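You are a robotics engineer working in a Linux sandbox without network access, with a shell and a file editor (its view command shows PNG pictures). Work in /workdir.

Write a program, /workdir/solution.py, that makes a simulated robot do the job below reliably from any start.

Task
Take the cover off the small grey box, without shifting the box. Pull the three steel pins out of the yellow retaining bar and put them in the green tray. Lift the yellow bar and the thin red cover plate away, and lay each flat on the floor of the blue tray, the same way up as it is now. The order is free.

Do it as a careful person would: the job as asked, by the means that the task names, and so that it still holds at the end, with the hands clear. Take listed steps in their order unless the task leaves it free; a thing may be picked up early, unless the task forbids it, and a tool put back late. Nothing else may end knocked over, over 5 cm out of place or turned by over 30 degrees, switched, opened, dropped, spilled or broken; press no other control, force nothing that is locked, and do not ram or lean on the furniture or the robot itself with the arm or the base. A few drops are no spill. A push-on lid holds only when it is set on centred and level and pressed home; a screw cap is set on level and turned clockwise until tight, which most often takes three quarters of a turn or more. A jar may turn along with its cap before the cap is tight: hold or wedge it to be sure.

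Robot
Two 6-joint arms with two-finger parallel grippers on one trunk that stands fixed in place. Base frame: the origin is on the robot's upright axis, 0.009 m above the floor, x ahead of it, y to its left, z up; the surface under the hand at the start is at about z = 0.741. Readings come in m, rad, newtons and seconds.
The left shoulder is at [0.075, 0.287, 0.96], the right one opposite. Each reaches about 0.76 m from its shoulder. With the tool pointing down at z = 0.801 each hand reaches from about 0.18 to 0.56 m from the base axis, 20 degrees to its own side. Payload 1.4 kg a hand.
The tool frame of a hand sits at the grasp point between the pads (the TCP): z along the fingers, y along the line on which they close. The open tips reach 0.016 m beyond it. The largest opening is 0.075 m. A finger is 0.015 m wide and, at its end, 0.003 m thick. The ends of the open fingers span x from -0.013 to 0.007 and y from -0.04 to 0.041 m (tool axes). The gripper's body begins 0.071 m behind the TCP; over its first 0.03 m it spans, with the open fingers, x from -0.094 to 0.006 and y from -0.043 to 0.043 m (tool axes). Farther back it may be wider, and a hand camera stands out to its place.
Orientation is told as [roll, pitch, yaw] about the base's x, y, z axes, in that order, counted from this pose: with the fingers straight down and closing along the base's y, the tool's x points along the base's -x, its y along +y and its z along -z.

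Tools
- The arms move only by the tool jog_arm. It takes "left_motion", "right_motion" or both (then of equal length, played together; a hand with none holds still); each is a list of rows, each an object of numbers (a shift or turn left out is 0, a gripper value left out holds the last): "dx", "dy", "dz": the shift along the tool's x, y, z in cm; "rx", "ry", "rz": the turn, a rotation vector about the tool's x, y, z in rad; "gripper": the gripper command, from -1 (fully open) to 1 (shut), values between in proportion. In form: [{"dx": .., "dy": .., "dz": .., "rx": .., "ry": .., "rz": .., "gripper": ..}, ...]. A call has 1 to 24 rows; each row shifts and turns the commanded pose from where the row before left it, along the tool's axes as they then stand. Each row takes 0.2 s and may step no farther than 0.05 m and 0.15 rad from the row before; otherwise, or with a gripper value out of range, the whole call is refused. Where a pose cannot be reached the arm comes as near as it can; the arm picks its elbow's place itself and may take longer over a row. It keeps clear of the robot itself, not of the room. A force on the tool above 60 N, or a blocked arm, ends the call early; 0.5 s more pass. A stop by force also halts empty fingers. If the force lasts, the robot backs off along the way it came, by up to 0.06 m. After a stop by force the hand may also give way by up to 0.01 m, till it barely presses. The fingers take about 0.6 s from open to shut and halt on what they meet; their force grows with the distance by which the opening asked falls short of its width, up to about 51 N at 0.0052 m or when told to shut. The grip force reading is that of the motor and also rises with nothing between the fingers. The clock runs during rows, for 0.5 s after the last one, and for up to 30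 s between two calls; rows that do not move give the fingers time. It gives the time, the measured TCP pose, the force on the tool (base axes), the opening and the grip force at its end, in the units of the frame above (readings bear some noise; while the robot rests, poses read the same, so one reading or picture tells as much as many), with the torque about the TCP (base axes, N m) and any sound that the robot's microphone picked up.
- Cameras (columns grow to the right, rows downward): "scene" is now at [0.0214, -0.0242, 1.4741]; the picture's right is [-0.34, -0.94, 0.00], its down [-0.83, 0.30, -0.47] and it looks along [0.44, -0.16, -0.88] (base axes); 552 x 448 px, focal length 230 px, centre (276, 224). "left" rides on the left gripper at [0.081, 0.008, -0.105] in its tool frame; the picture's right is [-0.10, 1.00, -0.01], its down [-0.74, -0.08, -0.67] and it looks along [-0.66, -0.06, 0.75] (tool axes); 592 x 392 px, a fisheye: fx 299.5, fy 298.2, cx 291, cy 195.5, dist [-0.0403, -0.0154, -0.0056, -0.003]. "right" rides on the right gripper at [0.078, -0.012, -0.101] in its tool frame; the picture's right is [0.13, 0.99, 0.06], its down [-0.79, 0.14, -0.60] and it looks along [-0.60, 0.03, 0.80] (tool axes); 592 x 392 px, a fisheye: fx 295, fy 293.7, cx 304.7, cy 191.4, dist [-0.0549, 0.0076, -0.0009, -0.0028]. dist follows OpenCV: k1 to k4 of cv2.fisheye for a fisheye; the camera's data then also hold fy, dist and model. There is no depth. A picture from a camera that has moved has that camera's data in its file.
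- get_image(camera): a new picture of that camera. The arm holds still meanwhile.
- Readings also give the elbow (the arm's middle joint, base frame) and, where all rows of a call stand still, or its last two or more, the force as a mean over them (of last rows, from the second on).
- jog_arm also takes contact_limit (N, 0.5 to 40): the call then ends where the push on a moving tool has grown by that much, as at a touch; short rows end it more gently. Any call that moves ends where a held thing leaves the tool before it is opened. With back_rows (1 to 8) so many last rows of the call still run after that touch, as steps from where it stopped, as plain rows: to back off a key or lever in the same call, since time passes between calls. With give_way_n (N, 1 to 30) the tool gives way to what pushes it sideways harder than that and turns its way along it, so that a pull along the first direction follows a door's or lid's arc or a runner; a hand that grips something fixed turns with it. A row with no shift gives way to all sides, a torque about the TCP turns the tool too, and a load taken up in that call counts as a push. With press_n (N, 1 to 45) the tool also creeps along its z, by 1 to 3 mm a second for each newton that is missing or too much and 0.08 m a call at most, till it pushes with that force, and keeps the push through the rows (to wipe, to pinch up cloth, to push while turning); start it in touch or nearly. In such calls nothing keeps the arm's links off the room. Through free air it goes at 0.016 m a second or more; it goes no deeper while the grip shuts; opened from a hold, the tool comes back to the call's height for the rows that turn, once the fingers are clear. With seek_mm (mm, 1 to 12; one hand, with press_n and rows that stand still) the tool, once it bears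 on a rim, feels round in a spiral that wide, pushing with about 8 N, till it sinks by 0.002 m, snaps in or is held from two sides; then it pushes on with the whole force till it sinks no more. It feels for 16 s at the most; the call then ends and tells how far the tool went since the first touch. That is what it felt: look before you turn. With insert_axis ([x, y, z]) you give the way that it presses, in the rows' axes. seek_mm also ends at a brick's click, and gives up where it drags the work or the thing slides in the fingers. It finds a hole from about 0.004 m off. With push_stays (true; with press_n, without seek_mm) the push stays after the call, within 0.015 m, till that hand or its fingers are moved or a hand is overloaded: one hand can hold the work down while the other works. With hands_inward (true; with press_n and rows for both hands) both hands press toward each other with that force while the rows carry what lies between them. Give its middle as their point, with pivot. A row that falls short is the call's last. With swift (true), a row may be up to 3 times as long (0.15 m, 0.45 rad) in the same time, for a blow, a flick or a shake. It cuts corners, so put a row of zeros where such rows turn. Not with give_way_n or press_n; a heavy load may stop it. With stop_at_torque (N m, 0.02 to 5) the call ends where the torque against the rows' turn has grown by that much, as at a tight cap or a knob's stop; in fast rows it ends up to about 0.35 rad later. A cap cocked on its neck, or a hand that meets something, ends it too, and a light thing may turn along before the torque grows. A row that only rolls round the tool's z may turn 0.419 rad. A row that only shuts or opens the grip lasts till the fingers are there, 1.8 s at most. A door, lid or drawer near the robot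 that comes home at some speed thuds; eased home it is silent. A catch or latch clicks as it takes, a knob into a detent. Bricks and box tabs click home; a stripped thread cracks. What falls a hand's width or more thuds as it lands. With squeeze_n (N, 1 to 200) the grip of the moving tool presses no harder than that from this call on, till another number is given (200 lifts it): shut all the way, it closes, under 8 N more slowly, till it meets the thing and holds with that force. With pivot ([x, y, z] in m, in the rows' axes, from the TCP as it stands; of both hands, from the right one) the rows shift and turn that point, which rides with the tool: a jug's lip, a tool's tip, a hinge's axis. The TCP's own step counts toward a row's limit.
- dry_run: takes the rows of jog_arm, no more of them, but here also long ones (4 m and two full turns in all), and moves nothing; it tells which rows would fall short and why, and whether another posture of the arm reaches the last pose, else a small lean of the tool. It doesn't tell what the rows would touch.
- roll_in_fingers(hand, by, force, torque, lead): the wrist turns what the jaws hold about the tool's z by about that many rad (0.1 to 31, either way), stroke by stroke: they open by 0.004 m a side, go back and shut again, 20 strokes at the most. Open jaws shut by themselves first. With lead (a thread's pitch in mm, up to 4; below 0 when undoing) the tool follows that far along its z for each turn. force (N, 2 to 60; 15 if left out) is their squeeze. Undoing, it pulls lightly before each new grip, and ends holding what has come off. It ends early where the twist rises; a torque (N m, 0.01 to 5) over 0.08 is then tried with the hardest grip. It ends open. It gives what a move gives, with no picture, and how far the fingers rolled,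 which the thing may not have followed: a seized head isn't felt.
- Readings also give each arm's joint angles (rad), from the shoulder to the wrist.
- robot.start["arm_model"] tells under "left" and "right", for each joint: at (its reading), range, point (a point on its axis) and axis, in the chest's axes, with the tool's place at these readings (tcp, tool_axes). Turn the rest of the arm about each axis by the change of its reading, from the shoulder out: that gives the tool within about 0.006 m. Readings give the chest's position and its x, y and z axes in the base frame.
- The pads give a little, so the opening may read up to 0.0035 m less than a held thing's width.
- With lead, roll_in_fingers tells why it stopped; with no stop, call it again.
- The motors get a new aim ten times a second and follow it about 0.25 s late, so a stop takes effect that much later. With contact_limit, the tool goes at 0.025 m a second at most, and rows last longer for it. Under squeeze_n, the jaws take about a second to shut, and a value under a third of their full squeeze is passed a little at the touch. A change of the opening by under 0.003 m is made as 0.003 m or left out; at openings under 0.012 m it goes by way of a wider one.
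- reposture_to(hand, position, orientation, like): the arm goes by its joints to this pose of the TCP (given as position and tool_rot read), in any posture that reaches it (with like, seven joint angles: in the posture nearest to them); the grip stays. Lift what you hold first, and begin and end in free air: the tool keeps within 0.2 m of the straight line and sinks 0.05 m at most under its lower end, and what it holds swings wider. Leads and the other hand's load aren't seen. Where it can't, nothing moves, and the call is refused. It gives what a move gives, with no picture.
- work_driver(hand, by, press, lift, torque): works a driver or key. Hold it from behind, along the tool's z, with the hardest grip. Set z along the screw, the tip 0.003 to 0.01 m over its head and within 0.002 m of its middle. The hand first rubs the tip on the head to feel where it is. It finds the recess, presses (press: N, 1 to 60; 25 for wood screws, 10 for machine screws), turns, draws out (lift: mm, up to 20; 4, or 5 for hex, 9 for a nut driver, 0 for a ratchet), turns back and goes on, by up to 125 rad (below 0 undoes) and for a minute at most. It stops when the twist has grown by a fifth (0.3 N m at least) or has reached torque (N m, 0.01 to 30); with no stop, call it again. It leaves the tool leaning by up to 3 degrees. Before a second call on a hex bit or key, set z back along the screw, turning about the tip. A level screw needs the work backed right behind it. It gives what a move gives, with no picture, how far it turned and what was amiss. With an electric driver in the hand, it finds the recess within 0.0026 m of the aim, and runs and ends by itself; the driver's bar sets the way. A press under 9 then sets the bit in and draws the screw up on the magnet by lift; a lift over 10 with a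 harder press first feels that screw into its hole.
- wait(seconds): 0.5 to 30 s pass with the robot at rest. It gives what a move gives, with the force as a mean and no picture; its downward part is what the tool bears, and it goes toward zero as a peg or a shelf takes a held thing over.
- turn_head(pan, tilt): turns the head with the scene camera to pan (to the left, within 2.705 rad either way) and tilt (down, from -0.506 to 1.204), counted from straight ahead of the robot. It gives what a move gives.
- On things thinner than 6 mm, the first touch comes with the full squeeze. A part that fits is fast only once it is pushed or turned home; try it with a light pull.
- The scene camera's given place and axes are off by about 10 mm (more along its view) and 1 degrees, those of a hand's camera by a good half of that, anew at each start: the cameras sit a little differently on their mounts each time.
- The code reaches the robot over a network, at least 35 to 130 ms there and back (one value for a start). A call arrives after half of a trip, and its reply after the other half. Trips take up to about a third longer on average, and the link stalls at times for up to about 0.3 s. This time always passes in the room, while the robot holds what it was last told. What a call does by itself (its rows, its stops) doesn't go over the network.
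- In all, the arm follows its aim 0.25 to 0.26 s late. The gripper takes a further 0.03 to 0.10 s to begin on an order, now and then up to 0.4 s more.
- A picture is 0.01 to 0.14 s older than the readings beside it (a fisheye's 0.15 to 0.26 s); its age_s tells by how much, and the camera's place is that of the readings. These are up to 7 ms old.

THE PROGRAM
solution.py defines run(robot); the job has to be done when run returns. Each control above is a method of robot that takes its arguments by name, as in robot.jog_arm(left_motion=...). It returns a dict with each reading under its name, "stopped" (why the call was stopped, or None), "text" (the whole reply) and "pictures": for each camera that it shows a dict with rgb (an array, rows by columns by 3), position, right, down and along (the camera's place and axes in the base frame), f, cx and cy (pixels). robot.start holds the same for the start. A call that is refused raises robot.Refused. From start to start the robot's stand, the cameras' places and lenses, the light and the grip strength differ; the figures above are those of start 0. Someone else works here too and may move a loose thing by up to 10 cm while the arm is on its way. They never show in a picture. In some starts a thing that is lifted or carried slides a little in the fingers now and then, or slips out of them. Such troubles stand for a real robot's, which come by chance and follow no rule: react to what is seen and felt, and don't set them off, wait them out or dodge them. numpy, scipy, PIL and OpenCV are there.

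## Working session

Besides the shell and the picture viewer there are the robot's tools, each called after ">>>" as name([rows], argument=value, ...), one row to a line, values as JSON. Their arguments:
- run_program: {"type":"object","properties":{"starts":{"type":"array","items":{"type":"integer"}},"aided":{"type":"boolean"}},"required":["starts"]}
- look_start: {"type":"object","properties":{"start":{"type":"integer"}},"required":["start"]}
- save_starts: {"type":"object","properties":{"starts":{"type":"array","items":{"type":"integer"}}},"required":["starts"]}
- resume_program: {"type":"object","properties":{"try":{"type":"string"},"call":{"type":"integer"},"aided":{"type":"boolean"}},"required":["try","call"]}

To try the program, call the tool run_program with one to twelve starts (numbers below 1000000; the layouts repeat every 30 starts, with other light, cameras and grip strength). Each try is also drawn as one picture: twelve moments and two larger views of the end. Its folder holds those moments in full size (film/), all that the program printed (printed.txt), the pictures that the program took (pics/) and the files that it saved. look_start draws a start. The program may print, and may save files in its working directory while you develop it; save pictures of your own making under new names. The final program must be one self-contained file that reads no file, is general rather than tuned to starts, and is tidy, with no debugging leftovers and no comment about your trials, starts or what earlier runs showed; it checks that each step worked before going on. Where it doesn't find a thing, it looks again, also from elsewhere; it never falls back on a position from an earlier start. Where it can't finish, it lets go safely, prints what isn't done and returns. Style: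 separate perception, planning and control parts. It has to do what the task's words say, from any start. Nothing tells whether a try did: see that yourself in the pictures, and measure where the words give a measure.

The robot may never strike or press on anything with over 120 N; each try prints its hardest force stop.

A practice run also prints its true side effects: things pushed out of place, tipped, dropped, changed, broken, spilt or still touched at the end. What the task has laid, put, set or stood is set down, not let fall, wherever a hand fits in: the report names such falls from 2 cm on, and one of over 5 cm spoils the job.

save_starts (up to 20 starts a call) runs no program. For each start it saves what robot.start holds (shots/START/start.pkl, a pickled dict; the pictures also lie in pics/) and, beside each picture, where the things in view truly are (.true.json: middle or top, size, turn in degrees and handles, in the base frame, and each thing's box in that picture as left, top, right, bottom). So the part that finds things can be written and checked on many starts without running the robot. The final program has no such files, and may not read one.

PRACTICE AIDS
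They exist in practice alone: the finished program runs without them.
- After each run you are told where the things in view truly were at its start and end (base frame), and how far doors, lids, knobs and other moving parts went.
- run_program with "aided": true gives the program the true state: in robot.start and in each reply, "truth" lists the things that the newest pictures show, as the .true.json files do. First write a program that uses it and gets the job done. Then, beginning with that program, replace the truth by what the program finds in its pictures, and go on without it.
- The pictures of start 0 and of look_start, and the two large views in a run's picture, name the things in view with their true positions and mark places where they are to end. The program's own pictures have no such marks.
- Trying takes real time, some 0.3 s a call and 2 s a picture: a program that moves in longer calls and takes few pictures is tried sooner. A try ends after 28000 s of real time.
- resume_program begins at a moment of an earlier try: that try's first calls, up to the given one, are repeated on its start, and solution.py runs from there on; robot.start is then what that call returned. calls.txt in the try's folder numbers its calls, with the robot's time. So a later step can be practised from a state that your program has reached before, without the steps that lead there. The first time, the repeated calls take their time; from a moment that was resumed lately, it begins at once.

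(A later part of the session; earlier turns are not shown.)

>>> run_program(starts=[7220,7221,7222,7223,7224,7225,7226,7227,7228,7229])

```text
start 7220: the program ran to its end; ended at 274 s after 178 calls; force stops 0; side effects: none; picture: runs/035_start7220/film.png
truly, at the start (base frame, m): dowel pin middle [0.551, 0.062, 0.841], turned -138.0 degrees; pass tray top [0.422, 0.12, 0.759], turned -48.0 degrees; dowel pin holder middle [0.51, 0.024, 0.827], turned -138.0 degrees; workpiece tray top [0.618, -0.094, 0.759], turned -138.0 degrees; blank plate middle [0.51, 0.024, 0.817], turned -138.0 degrees; controller module middle [0.51, 0.024, 0.785], turned -48.0 degrees; pass tray middle [0.422, 0.12, 0.767], turned -48.0 degrees; workpiece tray middle [0.618, -0.094, 0.762], turned -138.0 degrees; cap screw middle [0.642, 0.287, 0.762], turned -123.0 degrees
truly, at the end (base frame, m): dowel pin middle [0.446, 0.142, 0.777], turned -138.0 degrees; pass tray top [0.422, 0.12, 0.759], turned -48.0 degrees; dowel pin middle [0.413, 0.132, 0.777], turned -108.0 degrees; dowel pin middle [0.404, 0.103, 0.777], turned -138.0 degrees; dowel pin holder middle [0.614, -0.097, 0.767], turned 178.0 degrees; workpiece tray top [0.618, -0.094, 0.759], turned -138.0 degrees; blank plate middle [0.62, -0.045, 0.761], turned -138.0 degrees; controller module middle [0.51, 0.024, 0.785], turned -48.0 degrees; pass tray middle [0.422, 0.12, 0.767], turned -48.0 degrees; cap screw middle [0.642, 0.287, 0.762], turned -123.0 degrees
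Done: the pins are in the green tray, and the bar and the plate lie flat in the blue tray.

start 7221: the program ran to its end; ended at 335 s after 206 calls; force stops 0; side effects: none; picture: runs/035_start7221/film.png
truly, at the start (base frame, m): dowel pin middle [0.527, 0.047, 0.843], turned -131.0 degrees; pass tray top [0.392, 0.091, 0.761], turned -41.0 degrees; dowel pin middle [0.453, -0.037, 0.843], turned -131.0 degrees; dowel pin holder middle [0.49, 0.005, 0.829], turned -131.0 degrees; workpiece tray top [0.61, -0.1, 0.761], turned -131.0 degrees; blank plate middle [0.49, 0.005, 0.819], turned -131.0 degrees; controller module middle [0.49, 0.005, 0.787], turned -41.0 degrees; pass tray middle [0.392, 0.091, 0.77], turned -41.0 degrees; cap screw middle [0.604, 0.157, 0.765], turned -163.0 degrees; workpiece tray middle [0.61, -0.1, 0.764], turned -131.0 degrees
truly, at the end (base frame, m): dowel pin middle [0.423, 0.11, 0.779], turned -133.0 degrees; pass tray top [0.392, 0.091, 0.761], turned -41.0 degrees; dowel pin middle [0.386, 0.106, 0.779], turned -131.0 degrees; dowel pin middle [0.374, 0.072, 0.779], turned -128.0 degrees; dowel pin holder middle [0.607, -0.104, 0.769], turned -176.0 degrees; workpiece tray top [0.61, -0.1, 0.761], turned -131.0 degrees; blank plate middle [0.606, -0.05, 0.763], turned -131.0 degrees; controller module middle [0.49, 0.005, 0.787], turned -41.0 degrees; pass tray middle [0.392, 0.091, 0.77], turned -41.0 degrees; cap screw middle [0.604, 0.157, 0.765], turned -163.0 degrees
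Done: the pins are in the green tray, and the bar and the plate lie flat in the blue tray.

start 7222: the program ran to its end; ended at 287 s after 181 calls; force stops 0; side effects: none; picture: runs/035_start7222/film.png
truly, at the start (base frame, m): dowel pin middle [0.52, -0.008, 0.844], turned -137.0 degrees; pass tray top [0.391, 0.05, 0.762], turned -47.0 degrees; dowel pin middle [0.479, -0.046, 0.844], turned -137.0 degrees; dowel pin middle [0.438, -0.084, 0.844], turned -137.0 degrees; dowel pin holder middle [0.479, -0.046, 0.83], turned -137.0 degrees; workpiece tray top [0.587, -0.164, 0.762], turned -137.0 degrees; blank plate middle [0.479, -0.046, 0.82], turned -137.0 degrees; controller module middle [0.479, -0.046, 0.788], turned -47.0 degrees; pass tray middle [0.391, 0.05, 0.77], turned -47.0 degrees; workpiece tray middle [0.587, -0.164, 0.765], turned -137.0 degrees; cap screw middle [0.533, 0.179, 0.765], turned 178.0 degrees
truly, at the end (base frame, m): dowel pin middle [0.396, 0.056, 0.78], turned -137.0 degrees; pass tray top [0.391, 0.05, 0.762], turned -47.0 degrees; dowel pin middle [0.374, 0.001, 0.78], turned -137.0 degrees; dowel pin middle [0.351, 0.033, 0.78], turned -138.0 degrees; dowel pin holder middle [0.588, -0.163, 0.77], turned -177.0 degrees; workpiece tray top [0.587, -0.164, 0.762], turned -137.0 degrees; blank plate middle [0.584, -0.214, 0.764], turned -152.0 degrees; controller module middle [0.479, -0.046, 0.788], turned -47.0 degrees; cap screw middle [0.533, 0.179, 0.765], turned 178.0 degrees; pass tray middle [0.391, 0.05, 0.77], turned -47.0 degrees; workpiece tray middle [0.587, -0.164, 0.765], turned -137.0 degrees
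Done: the pins are in the green tray, and the bar and the plate lie flat in the blue tray.

start 7223: the program ran to its end; ended at 416 s after 262 calls; force stops 0; side effects: none; picture: runs/035_start7223/film.png
truly, at the start (base frame, m): dowel pin middle [0.521, 0.037, 0.836], turned -95.0 degrees; pass tray top [0.387, -0.008, 0.754], turned -5.0 degrees; dowel pin middle [0.516, -0.019, 0.836], turned -95.0 degrees; dowel pin middle [0.512, -0.075, 0.836], turned -95.0 degrees; dowel pin holder middle [0.516, -0.019, 0.822], turned -95.0 degrees; workpiece tray top [0.676, -0.032, 0.754], turned -95.0 degrees; blank plate middle [0.516, -0.019, 0.812], turned -95.0 degrees; controller module middle [0.516, -0.019, 0.78], turned -5.0 degrees; pass tray middle [0.387, -0.008, 0.762], turned -5.0 degrees; cap screw middle [0.441, 0.225, 0.757], turned -138.0 degrees; workpiece tray middle [0.676, -0.032, 0.757], turned -95.0 degrees
truly, at the end (base frame, m): dowel pin middle [0.389, 0.025, 0.772], turned -106.0 degrees; pass tray top [0.386, -0.008, 0.754], turned -5.0 degrees; dowel pin middle [0.365, -0.055, 0.772], turned -92.0 degrees; dowel pin middle [0.388, -0.024, 0.759], turned -95.0 degrees; dowel pin holder middle [0.674, -0.037, 0.762], turned -139.0 degrees; workpiece tray top [0.676, -0.032, 0.754], turned -95.0 degrees; blank plate middle [0.647, 0.003, 0.756], turned -126.0 degrees; controller module middle [0.516, -0.019, 0.78], turned -5.0 degrees; cap screw middle [0.441, 0.225, 0.757], turned -138.0 degrees; pass tray middle [0.386, -0.008, 0.762], turned -5.0 degrees
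Trouble: stopped in row 7 (right hand): the held thing left the tool; the commanded pose is now the measured one
Trouble: stopped in row 9 (right hand): the held thing left the tool; the commanded pose is now the measured one
Done: the pins are in the green tray, and the bar and the plate lie flat in the blue tray.

start 7224: the program ran to its end; ended at 385 s after 247 calls; force stops 0; side effects: none; picture: runs/035_start7224/film.png
truly, at the start (base frame, m): dowel pin middle [0.518, 0.073, 0.84], turned -129.0 degrees; pass tray top [0.381, 0.111, 0.758], turned -39.0 degrees; dowel pin middle [0.483, 0.03, 0.84], turned -129.0 degrees; dowel pin middle [0.448, -0.014, 0.84], turned -129.0 degrees; dowel pin holder middle [0.483, 0.03, 0.826], turned -129.0 degrees; workpiece tray top [0.608, -0.07, 0.758], turned -129.0 degrees; blank plate middle [0.483, 0.03, 0.816], turned -129.0 degrees; controller module middle [0.483, 0.03, 0.784], turned -39.0 degrees; pass tray middle [0.381, 0.111, 0.767], turned -39.0 degrees; workpiece tray middle [0.608, -0.07, 0.761], turned -129.0 degrees; cap screw middle [0.528, 0.255, 0.762], turned -87.0 degrees
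truly, at the end (base frame, m): dowel pin middle [0.398, 0.129, 0.776], turned -129.0 degrees; pass tray top [0.381, 0.111, 0.758], turned -39.0 degrees; dowel pin middle [0.362, 0.124, 0.776], turned -129.0 degrees; dowel pin middle [0.362, 0.086, 0.776], turned -129.0 degrees; dowel pin holder middle [0.604, -0.074, 0.766], turned -174.0 degrees; workpiece tray top [0.608, -0.07, 0.758], turned -129.0 degrees; blank plate middle [0.603, -0.023, 0.76], turned -129.0 degrees; controller module middle [0.483, 0.03, 0.784], turned -39.0 degrees; cap screw middle [0.528, 0.255, 0.762], turned -87.0 degrees; pass tray middle [0.381, 0.111, 0.767], turned -39.0 degrees
Trouble: stopped in row 18 (right hand): the held thing left the tool; the commanded pose is now the measured one
Done: the pins are in the green tray, and the bar and the plate lie flat in the blue tray.
Not checked: the plate slipped out on the way, and its two faces look alike.

start 7225: the program ran to its end; ended at 312 s after 203 calls; force stops 0; side effects: none; picture: runs/035_start7225/film.png
truly, at the start (base frame, m): dowel pin middle [0.545, 0.031, 0.841], turned -136.0 degrees; pass tray top [0.414, 0.086, 0.759], turned -46.0 degrees; dowel pin middle [0.464, -0.046, 0.841], turned -136.0 degrees; dowel pin holder middle [0.504, -0.008, 0.827], turned -136.0 degrees; workpiece tray top [0.615, -0.123, 0.759], turned -136.0 degrees; blank plate middle [0.504, -0.008, 0.817], turned -136.0 degrees; controller module middle [0.504, -0.008, 0.785], turned -46.0 degrees; pass tray middle [0.414, 0.086, 0.768], turned -46.0 degrees; workpiece tray middle [0.615, -0.123, 0.762], turned -136.0 degrees; cap screw middle [0.644, 0.182, 0.763], turned 168.0 degrees
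truly, at the end (base frame, m): dowel pin middle [0.432, 0.101, 0.777], turned -136.0 degrees; pass tray top [0.414, 0.086, 0.759], turned -46.0 degrees; dowel pin middle [0.396, 0.035, 0.777], turned -136.0 degrees; dowel pin middle [0.386, 0.071, 0.777], turned -135.0 degrees; dowel pin holder middle [0.612, -0.127, 0.767], turned 179.0 degrees; workpiece tray top [0.615, -0.123, 0.759], turned -136.0 degrees; blank plate middle [0.619, -0.073, 0.761], turned -136.0 degrees; controller module middle [0.504, -0.008, 0.785], turned -46.0 degrees; pass tray middle [0.414, 0.086, 0.768], turned -46.0 degrees
Done: the pins are in the green tray, and the bar and the plate lie flat in the blue tray.

start 7226: the program ran to its end; ended at 288 s after 185 calls; force stops 0; side effects: none; picture: runs/035_start7226/film.png
truly, at the start (base frame, m): dowel pin middle [0.547, 0.037, 0.845], turned -135.0 degrees; pass tray top [0.416, 0.09, 0.763], turned -45.0 degrees; dowel pin middle [0.507, -0.003, 0.845], turned -135.0 degrees; dowel pin holder middle [0.507, -0.003, 0.831], turned -135.0 degrees; workpiece tray top [0.62, -0.116, 0.763], turned -135.0 degrees; blank plate middle [0.507, -0.003, 0.821], turned -135.0 degrees; controller module middle [0.507, -0.003, 0.789], turned -45.0 degrees; pass tray middle [0.416, 0.09, 0.772], turned -45.0 degrees; workpiece tray middle [0.62, -0.116, 0.766], turned -135.0 degrees; cap screw middle [0.561, 0.241, 0.766], turned -104.0 degrees
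truly, at the end (base frame, m): dowel pin middle [0.433, 0.107, 0.781], turned -135.0 degrees; pass tray top [0.416, 0.09, 0.763], turned -45.0 degrees; dowel pin middle [0.428, 0.067, 0.781], turned -135.0 degrees; dowel pin middle [0.387, 0.073, 0.781], turned -105.0 degrees; dowel pin holder middle [0.612, -0.118, 0.771], turned -179.0 degrees; workpiece tray top [0.62, -0.116, 0.763], turned -135.0 degrees; blank plate middle [0.619, -0.168, 0.765], turned -150.0 degrees; controller module middle [0.507, -0.003, 0.789], turned -45.0 degrees; pass tray middle [0.416, 0.09, 0.772], turned -45.0 degrees; cap screw middle [0.561, 0.241, 0.766], turned -104.0 degrees
Done: the pins are in the green tray, and the bar and the plate lie flat in the blue tray.

start 7227: the program ran to its end; ended at 333 s after 184 calls; force stops 0; side effects: none; picture: runs/035_start7227/film.png
truly, at the start (base frame, m): dowel pin middle [0.555, 0.027, 0.835], turned -136.0 degrees; pass tray top [0.425, 0.083, 0.753], turned -46.0 degrees; dowel pin middle [0.515, -0.012, 0.835], turned -136.0 degrees; dowel pin middle [0.474, -0.05, 0.835], turned -136.0 degrees; dowel pin holder middle [0.515, -0.012, 0.821], turned -136.0 degrees; workpiece tray top [0.625, -0.127, 0.753], turned -136.0 degrees; blank plate middle [0.515, -0.012, 0.811], turned -136.0 degrees; controller module middle [0.515, -0.012, 0.779], turned -46.0 degrees; pass tray middle [0.425, 0.083, 0.762], turned -46.0 degrees
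truly, at the end (base frame, m): dowel pin middle [0.44, 0.1, 0.771], turned -136.0 degrees; pass tray top [0.425, 0.083, 0.753], turned -46.0 degrees; dowel pin middle [0.405, 0.031, 0.771], turned -137.0 degrees; dowel pin middle [0.398, 0.068, 0.771], turned -136.0 degrees; dowel pin holder middle [0.622, -0.131, 0.761], turned 179.0 degrees; workpiece tray top [0.625, -0.127, 0.753], turned -136.0 degrees; blank plate middle [0.625, -0.076, 0.755], turned -136.0 degrees; controller module middle [0.515, -0.012, 0.779], turned -46.0 degrees; pass tray middle [0.425, 0.083, 0.762], turned -46.0 degrees; cap screw middle [0.579, 0.156, 0.756], turned -88.0 degrees
Trouble: the blue tray does not show where it was
Done: the pins are in the green tray, and the bar and the plate lie flat in the blue tray.

start 7228: the program ran to its end; ended at 341 s after 212 calls; force stops 0; side effects: none; picture: runs/035_start7228/film.png
truly, at the start (base frame, m): dowel pin middle [0.537, 0.01, 0.832], turned -136.0 degrees; pass tray top [0.406, 0.065, 0.75], turned -46.0 degrees; dowel pin middle [0.496, -0.029, 0.832], turned -136.0 degrees; dowel pin middle [0.456, -0.068, 0.832], turned -136.0 degrees; dowel pin holder middle [0.496, -0.029, 0.818], turned -136.0 degrees; workpiece tray top [0.607, -0.144, 0.75], turned -136.0 degrees; blank plate middle [0.496, -0.029, 0.808], turned -136.0 degrees; controller module middle [0.496, -0.029, 0.776], turned -46.0 degrees; pass tray middle [0.406, 0.065, 0.759], turned -46.0 degrees; workpiece tray middle [0.607, -0.144, 0.753], turned -136.0 degrees
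truly, at the end (base frame, m): dowel pin middle [0.43, 0.088, 0.768], turned -136.0 degrees; pass tray top [0.406, 0.065, 0.75], turned -46.0 degrees; dowel pin middle [0.389, 0.013, 0.768], turned -136.0 degrees; dowel pin middle [0.392, 0.051, 0.768], turned -136.0 degrees; dowel pin holder middle [0.607, -0.143, 0.758], turned -176.0 degrees; workpiece tray top [0.607, -0.144, 0.75], turned -136.0 degrees; blank plate middle [0.606, -0.196, 0.752], turned -136.0 degrees; controller module middle [0.496, -0.029, 0.776], turned -46.0 degrees; pass tray middle [0.406, 0.065, 0.759], turned -46.0 degrees; cap screw middle [0.621, 0.211, 0.753], turned -83.0 degrees
Done: the pins are in the green tray, and the bar and the plate lie flat in the blue tray.

start 7229: the program ran to its end; ended at 307 s after 200 calls; force stops 0; side effects: none; picture: runs/035_start7229/film.png
truly, at the start (base frame, m): dowel pin middle [0.557, 0.031, 0.834], turned -135.0 degrees; pass tray top [0.425, 0.084, 0.752], turned -45.0 degrees; dowel pin middle [0.517, -0.008, 0.834], turned -135.0 degrees; dowel pin middle [0.477, -0.048, 0.834], turned -135.0 degrees; dowel pin holder middle [0.517, -0.008, 0.82], turned -135.0 degrees; workpiece tray top [0.629, -0.122, 0.752], turned -135.0 degrees; blank plate middle [0.517, -0.008, 0.81], turned -135.0 degrees; controller module middle [0.517, -0.008, 0.778], turned -45.0 degrees; pass tray middle [0.425, 0.084, 0.761], turned -45.0 degrees; workpiece tray middle [0.629, -0.122, 0.755], turned -135.0 degrees; cap screw middle [0.58, 0.148, 0.755], turned -119.0 degrees
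truly, at the end (base frame, m): dowel pin middle [0.442, 0.1, 0.77], turned -136.0 degrees; pass tray top [0.425, 0.084, 0.752], turned -45.0 degrees; dowel pin middle [0.406, 0.034, 0.77], turned -136.0 degrees; dowel pin middle [0.397, 0.07, 0.77], turned -134.0 degrees; dowel pin holder middle [0.627, -0.128, 0.76], turned 179.0 degrees; workpiece tray top [0.629, -0.122, 0.752], turned -135.0 degrees; blank plate middle [0.629, -0.074, 0.754], turned -135.0 degrees; controller module middle [0.517, -0.008, 0.778], turned -45.0 degrees; pass tray middle [0.425, 0.084, 0.761], turned -45.0 degrees; cap screw middle [0.58, 0.148, 0.755], turned -119.0 degrees
Done: the pins are in the green tray, and the bar and the plate lie flat in the blue tray.
```

```bash
cd /workdir && python3 - <<'E'
import glob,cv2,numpy as np
ims=[]
for s in range(7220,7230):
    fs=sorted(glob.glob(f'runs/035_start{s}/pics/*_right.png'))[-2:]
    for f in fs:
        im=cv2.resize(cv2.imread(f)[0:300,110:510],(320,240),interpolation=cv2.INTER_AREA); cv2.putText(im,str(s),(5,230),0,.6,(255,255,0),2); ims.append(im)
cv2.imwrite('v/final10.png',np.vstack([np.hstack(ims[i:i+4]) for i in range(0,20,4)]))
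fs=sorted(glob.glob('runs/035_start7223/pics/*_right.png'))[4:]
ims=[]
for f in fs:
    im=cv2.resize(cv2.imread(f)[0:300,110:510],(200,150),interpolation=cv2.INTER_AREA); cv2.putText(im,f[-13:-10],(5,140),0,.5,(255,255,0),1); ims.append(im)
ims+=[ims[0]*0]*(-len(ims)%8)
cv2.imwrite('v/s7223.png',np.vstack([np.hstack(ims[i:i+8]) for i in range(0,len(ims),8)]))
E
grep reposture runs/035_start7223/calls.txt; cmp solution.py /tmp/clean_v3.py && cmp solution.py runs/035_start7229/solution.py && echo same
```

```text
1 0.8 s reposture_to
2 1.5 s reposture_to
37 61.3 s reposture_to
105 174.0 s reposture_to
same
```

View /workdir/v/final10.png

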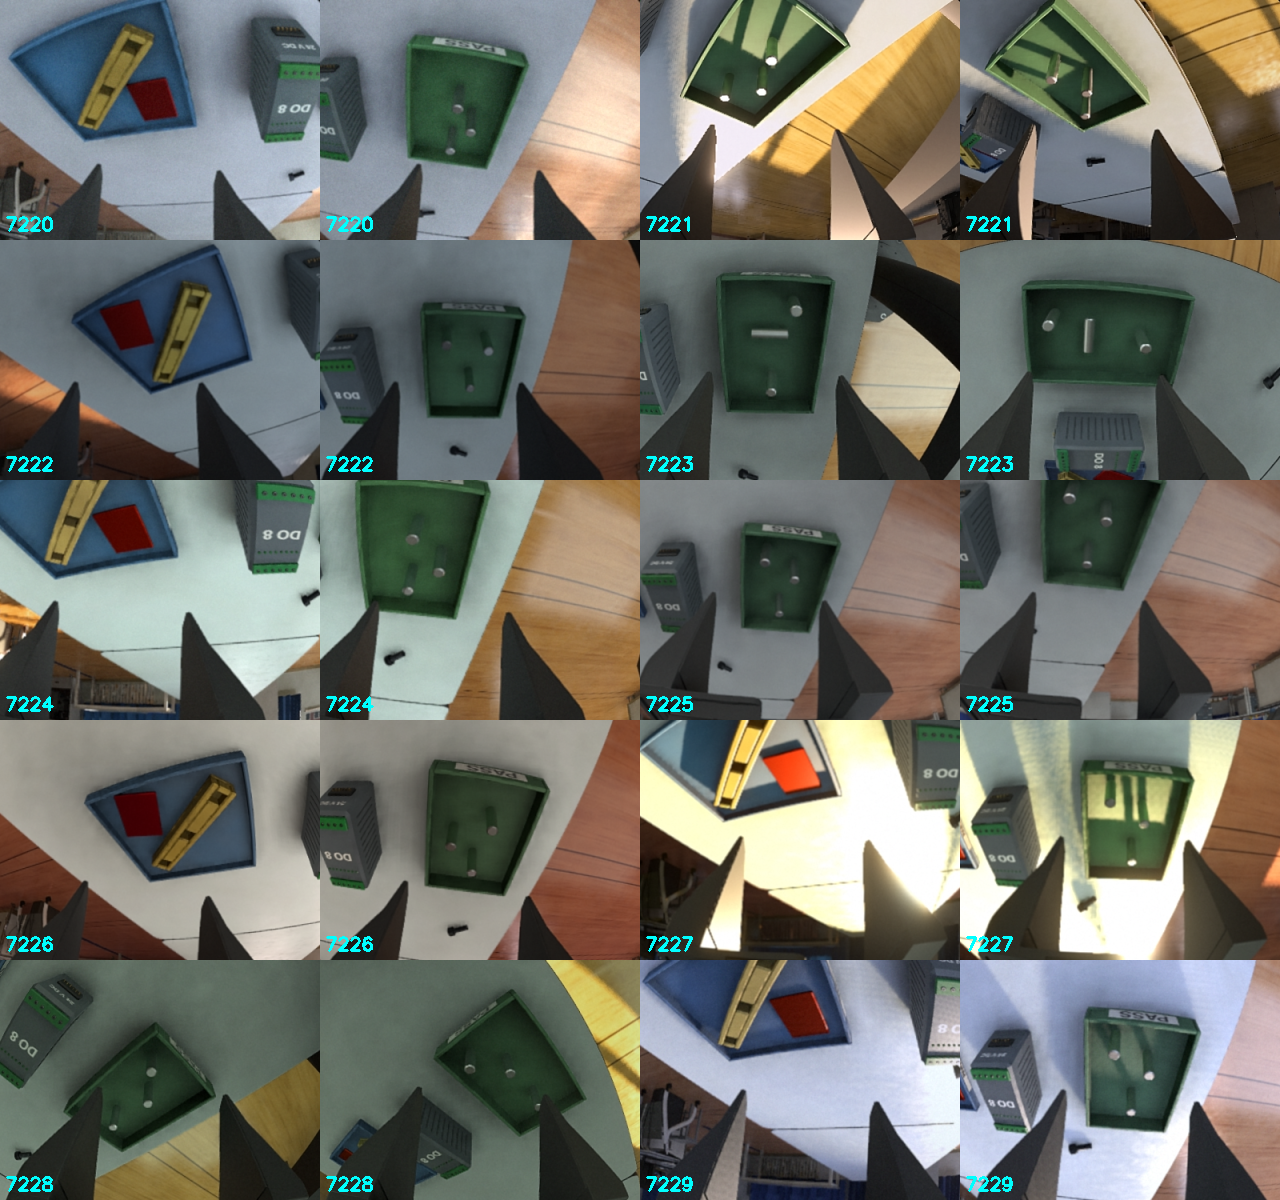

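View /workdir/v/s7223.png

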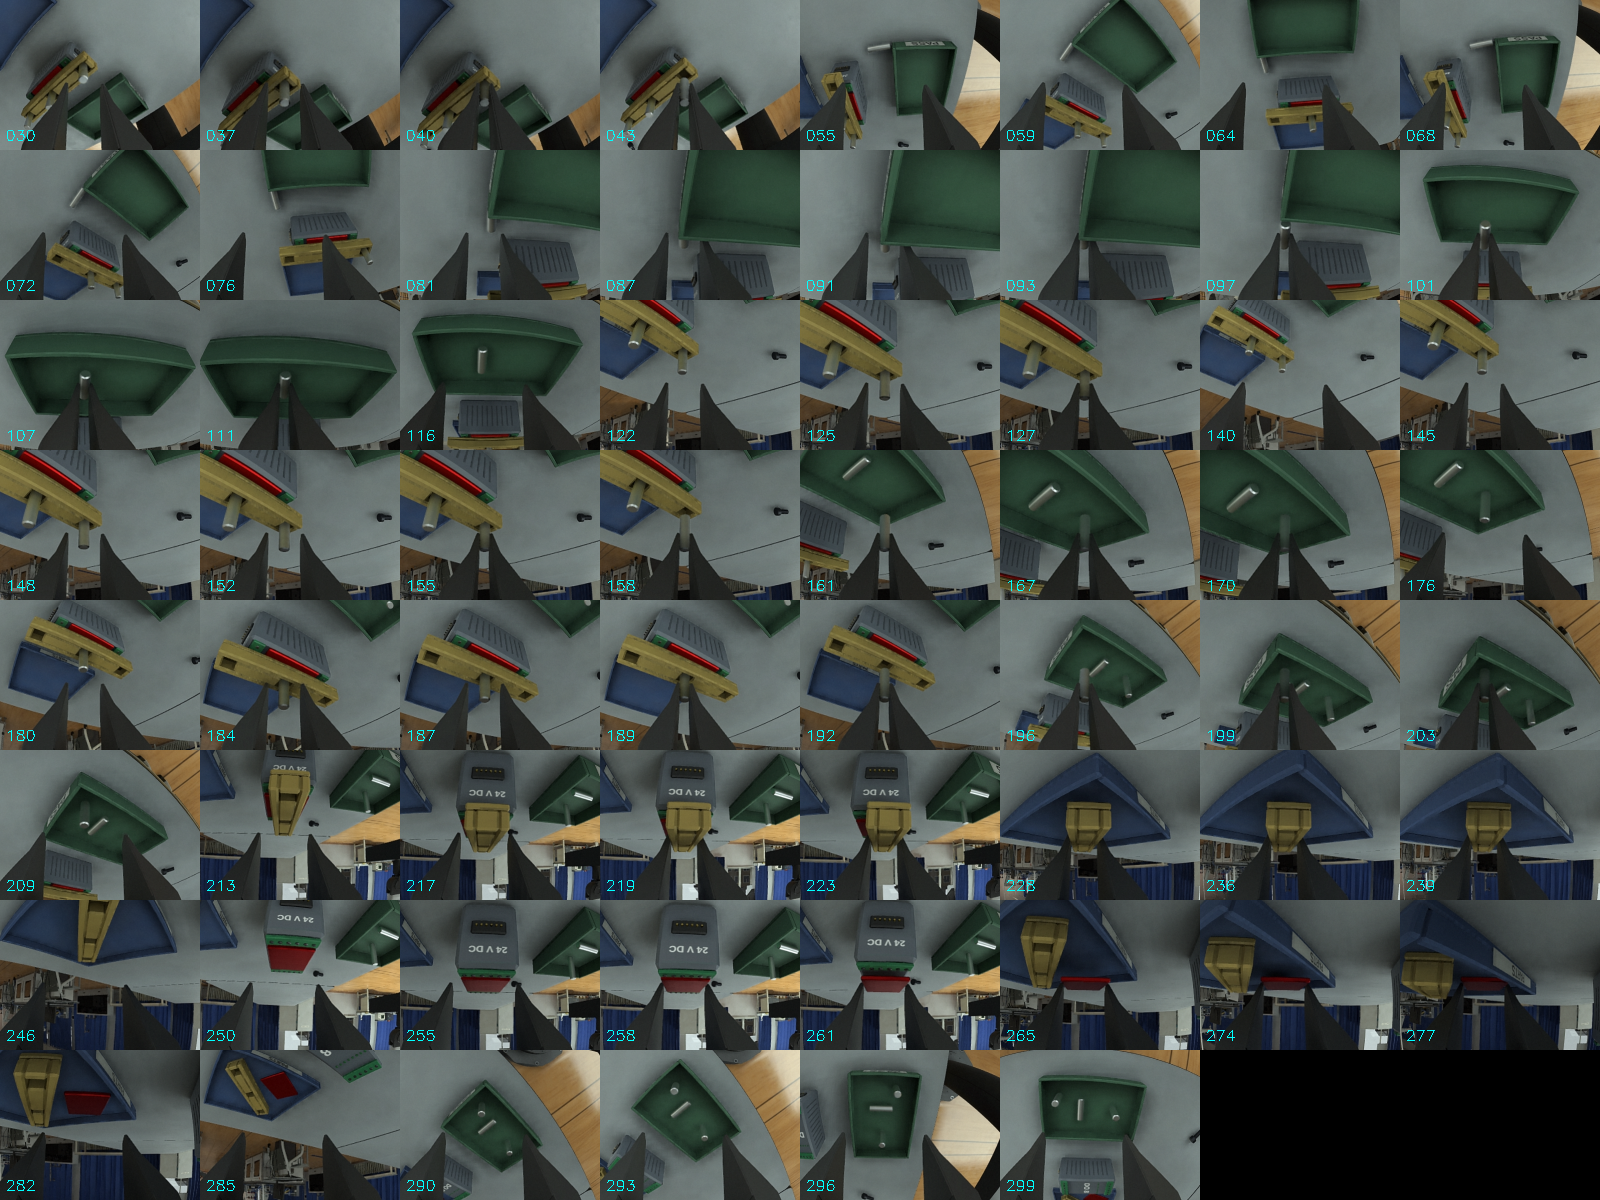

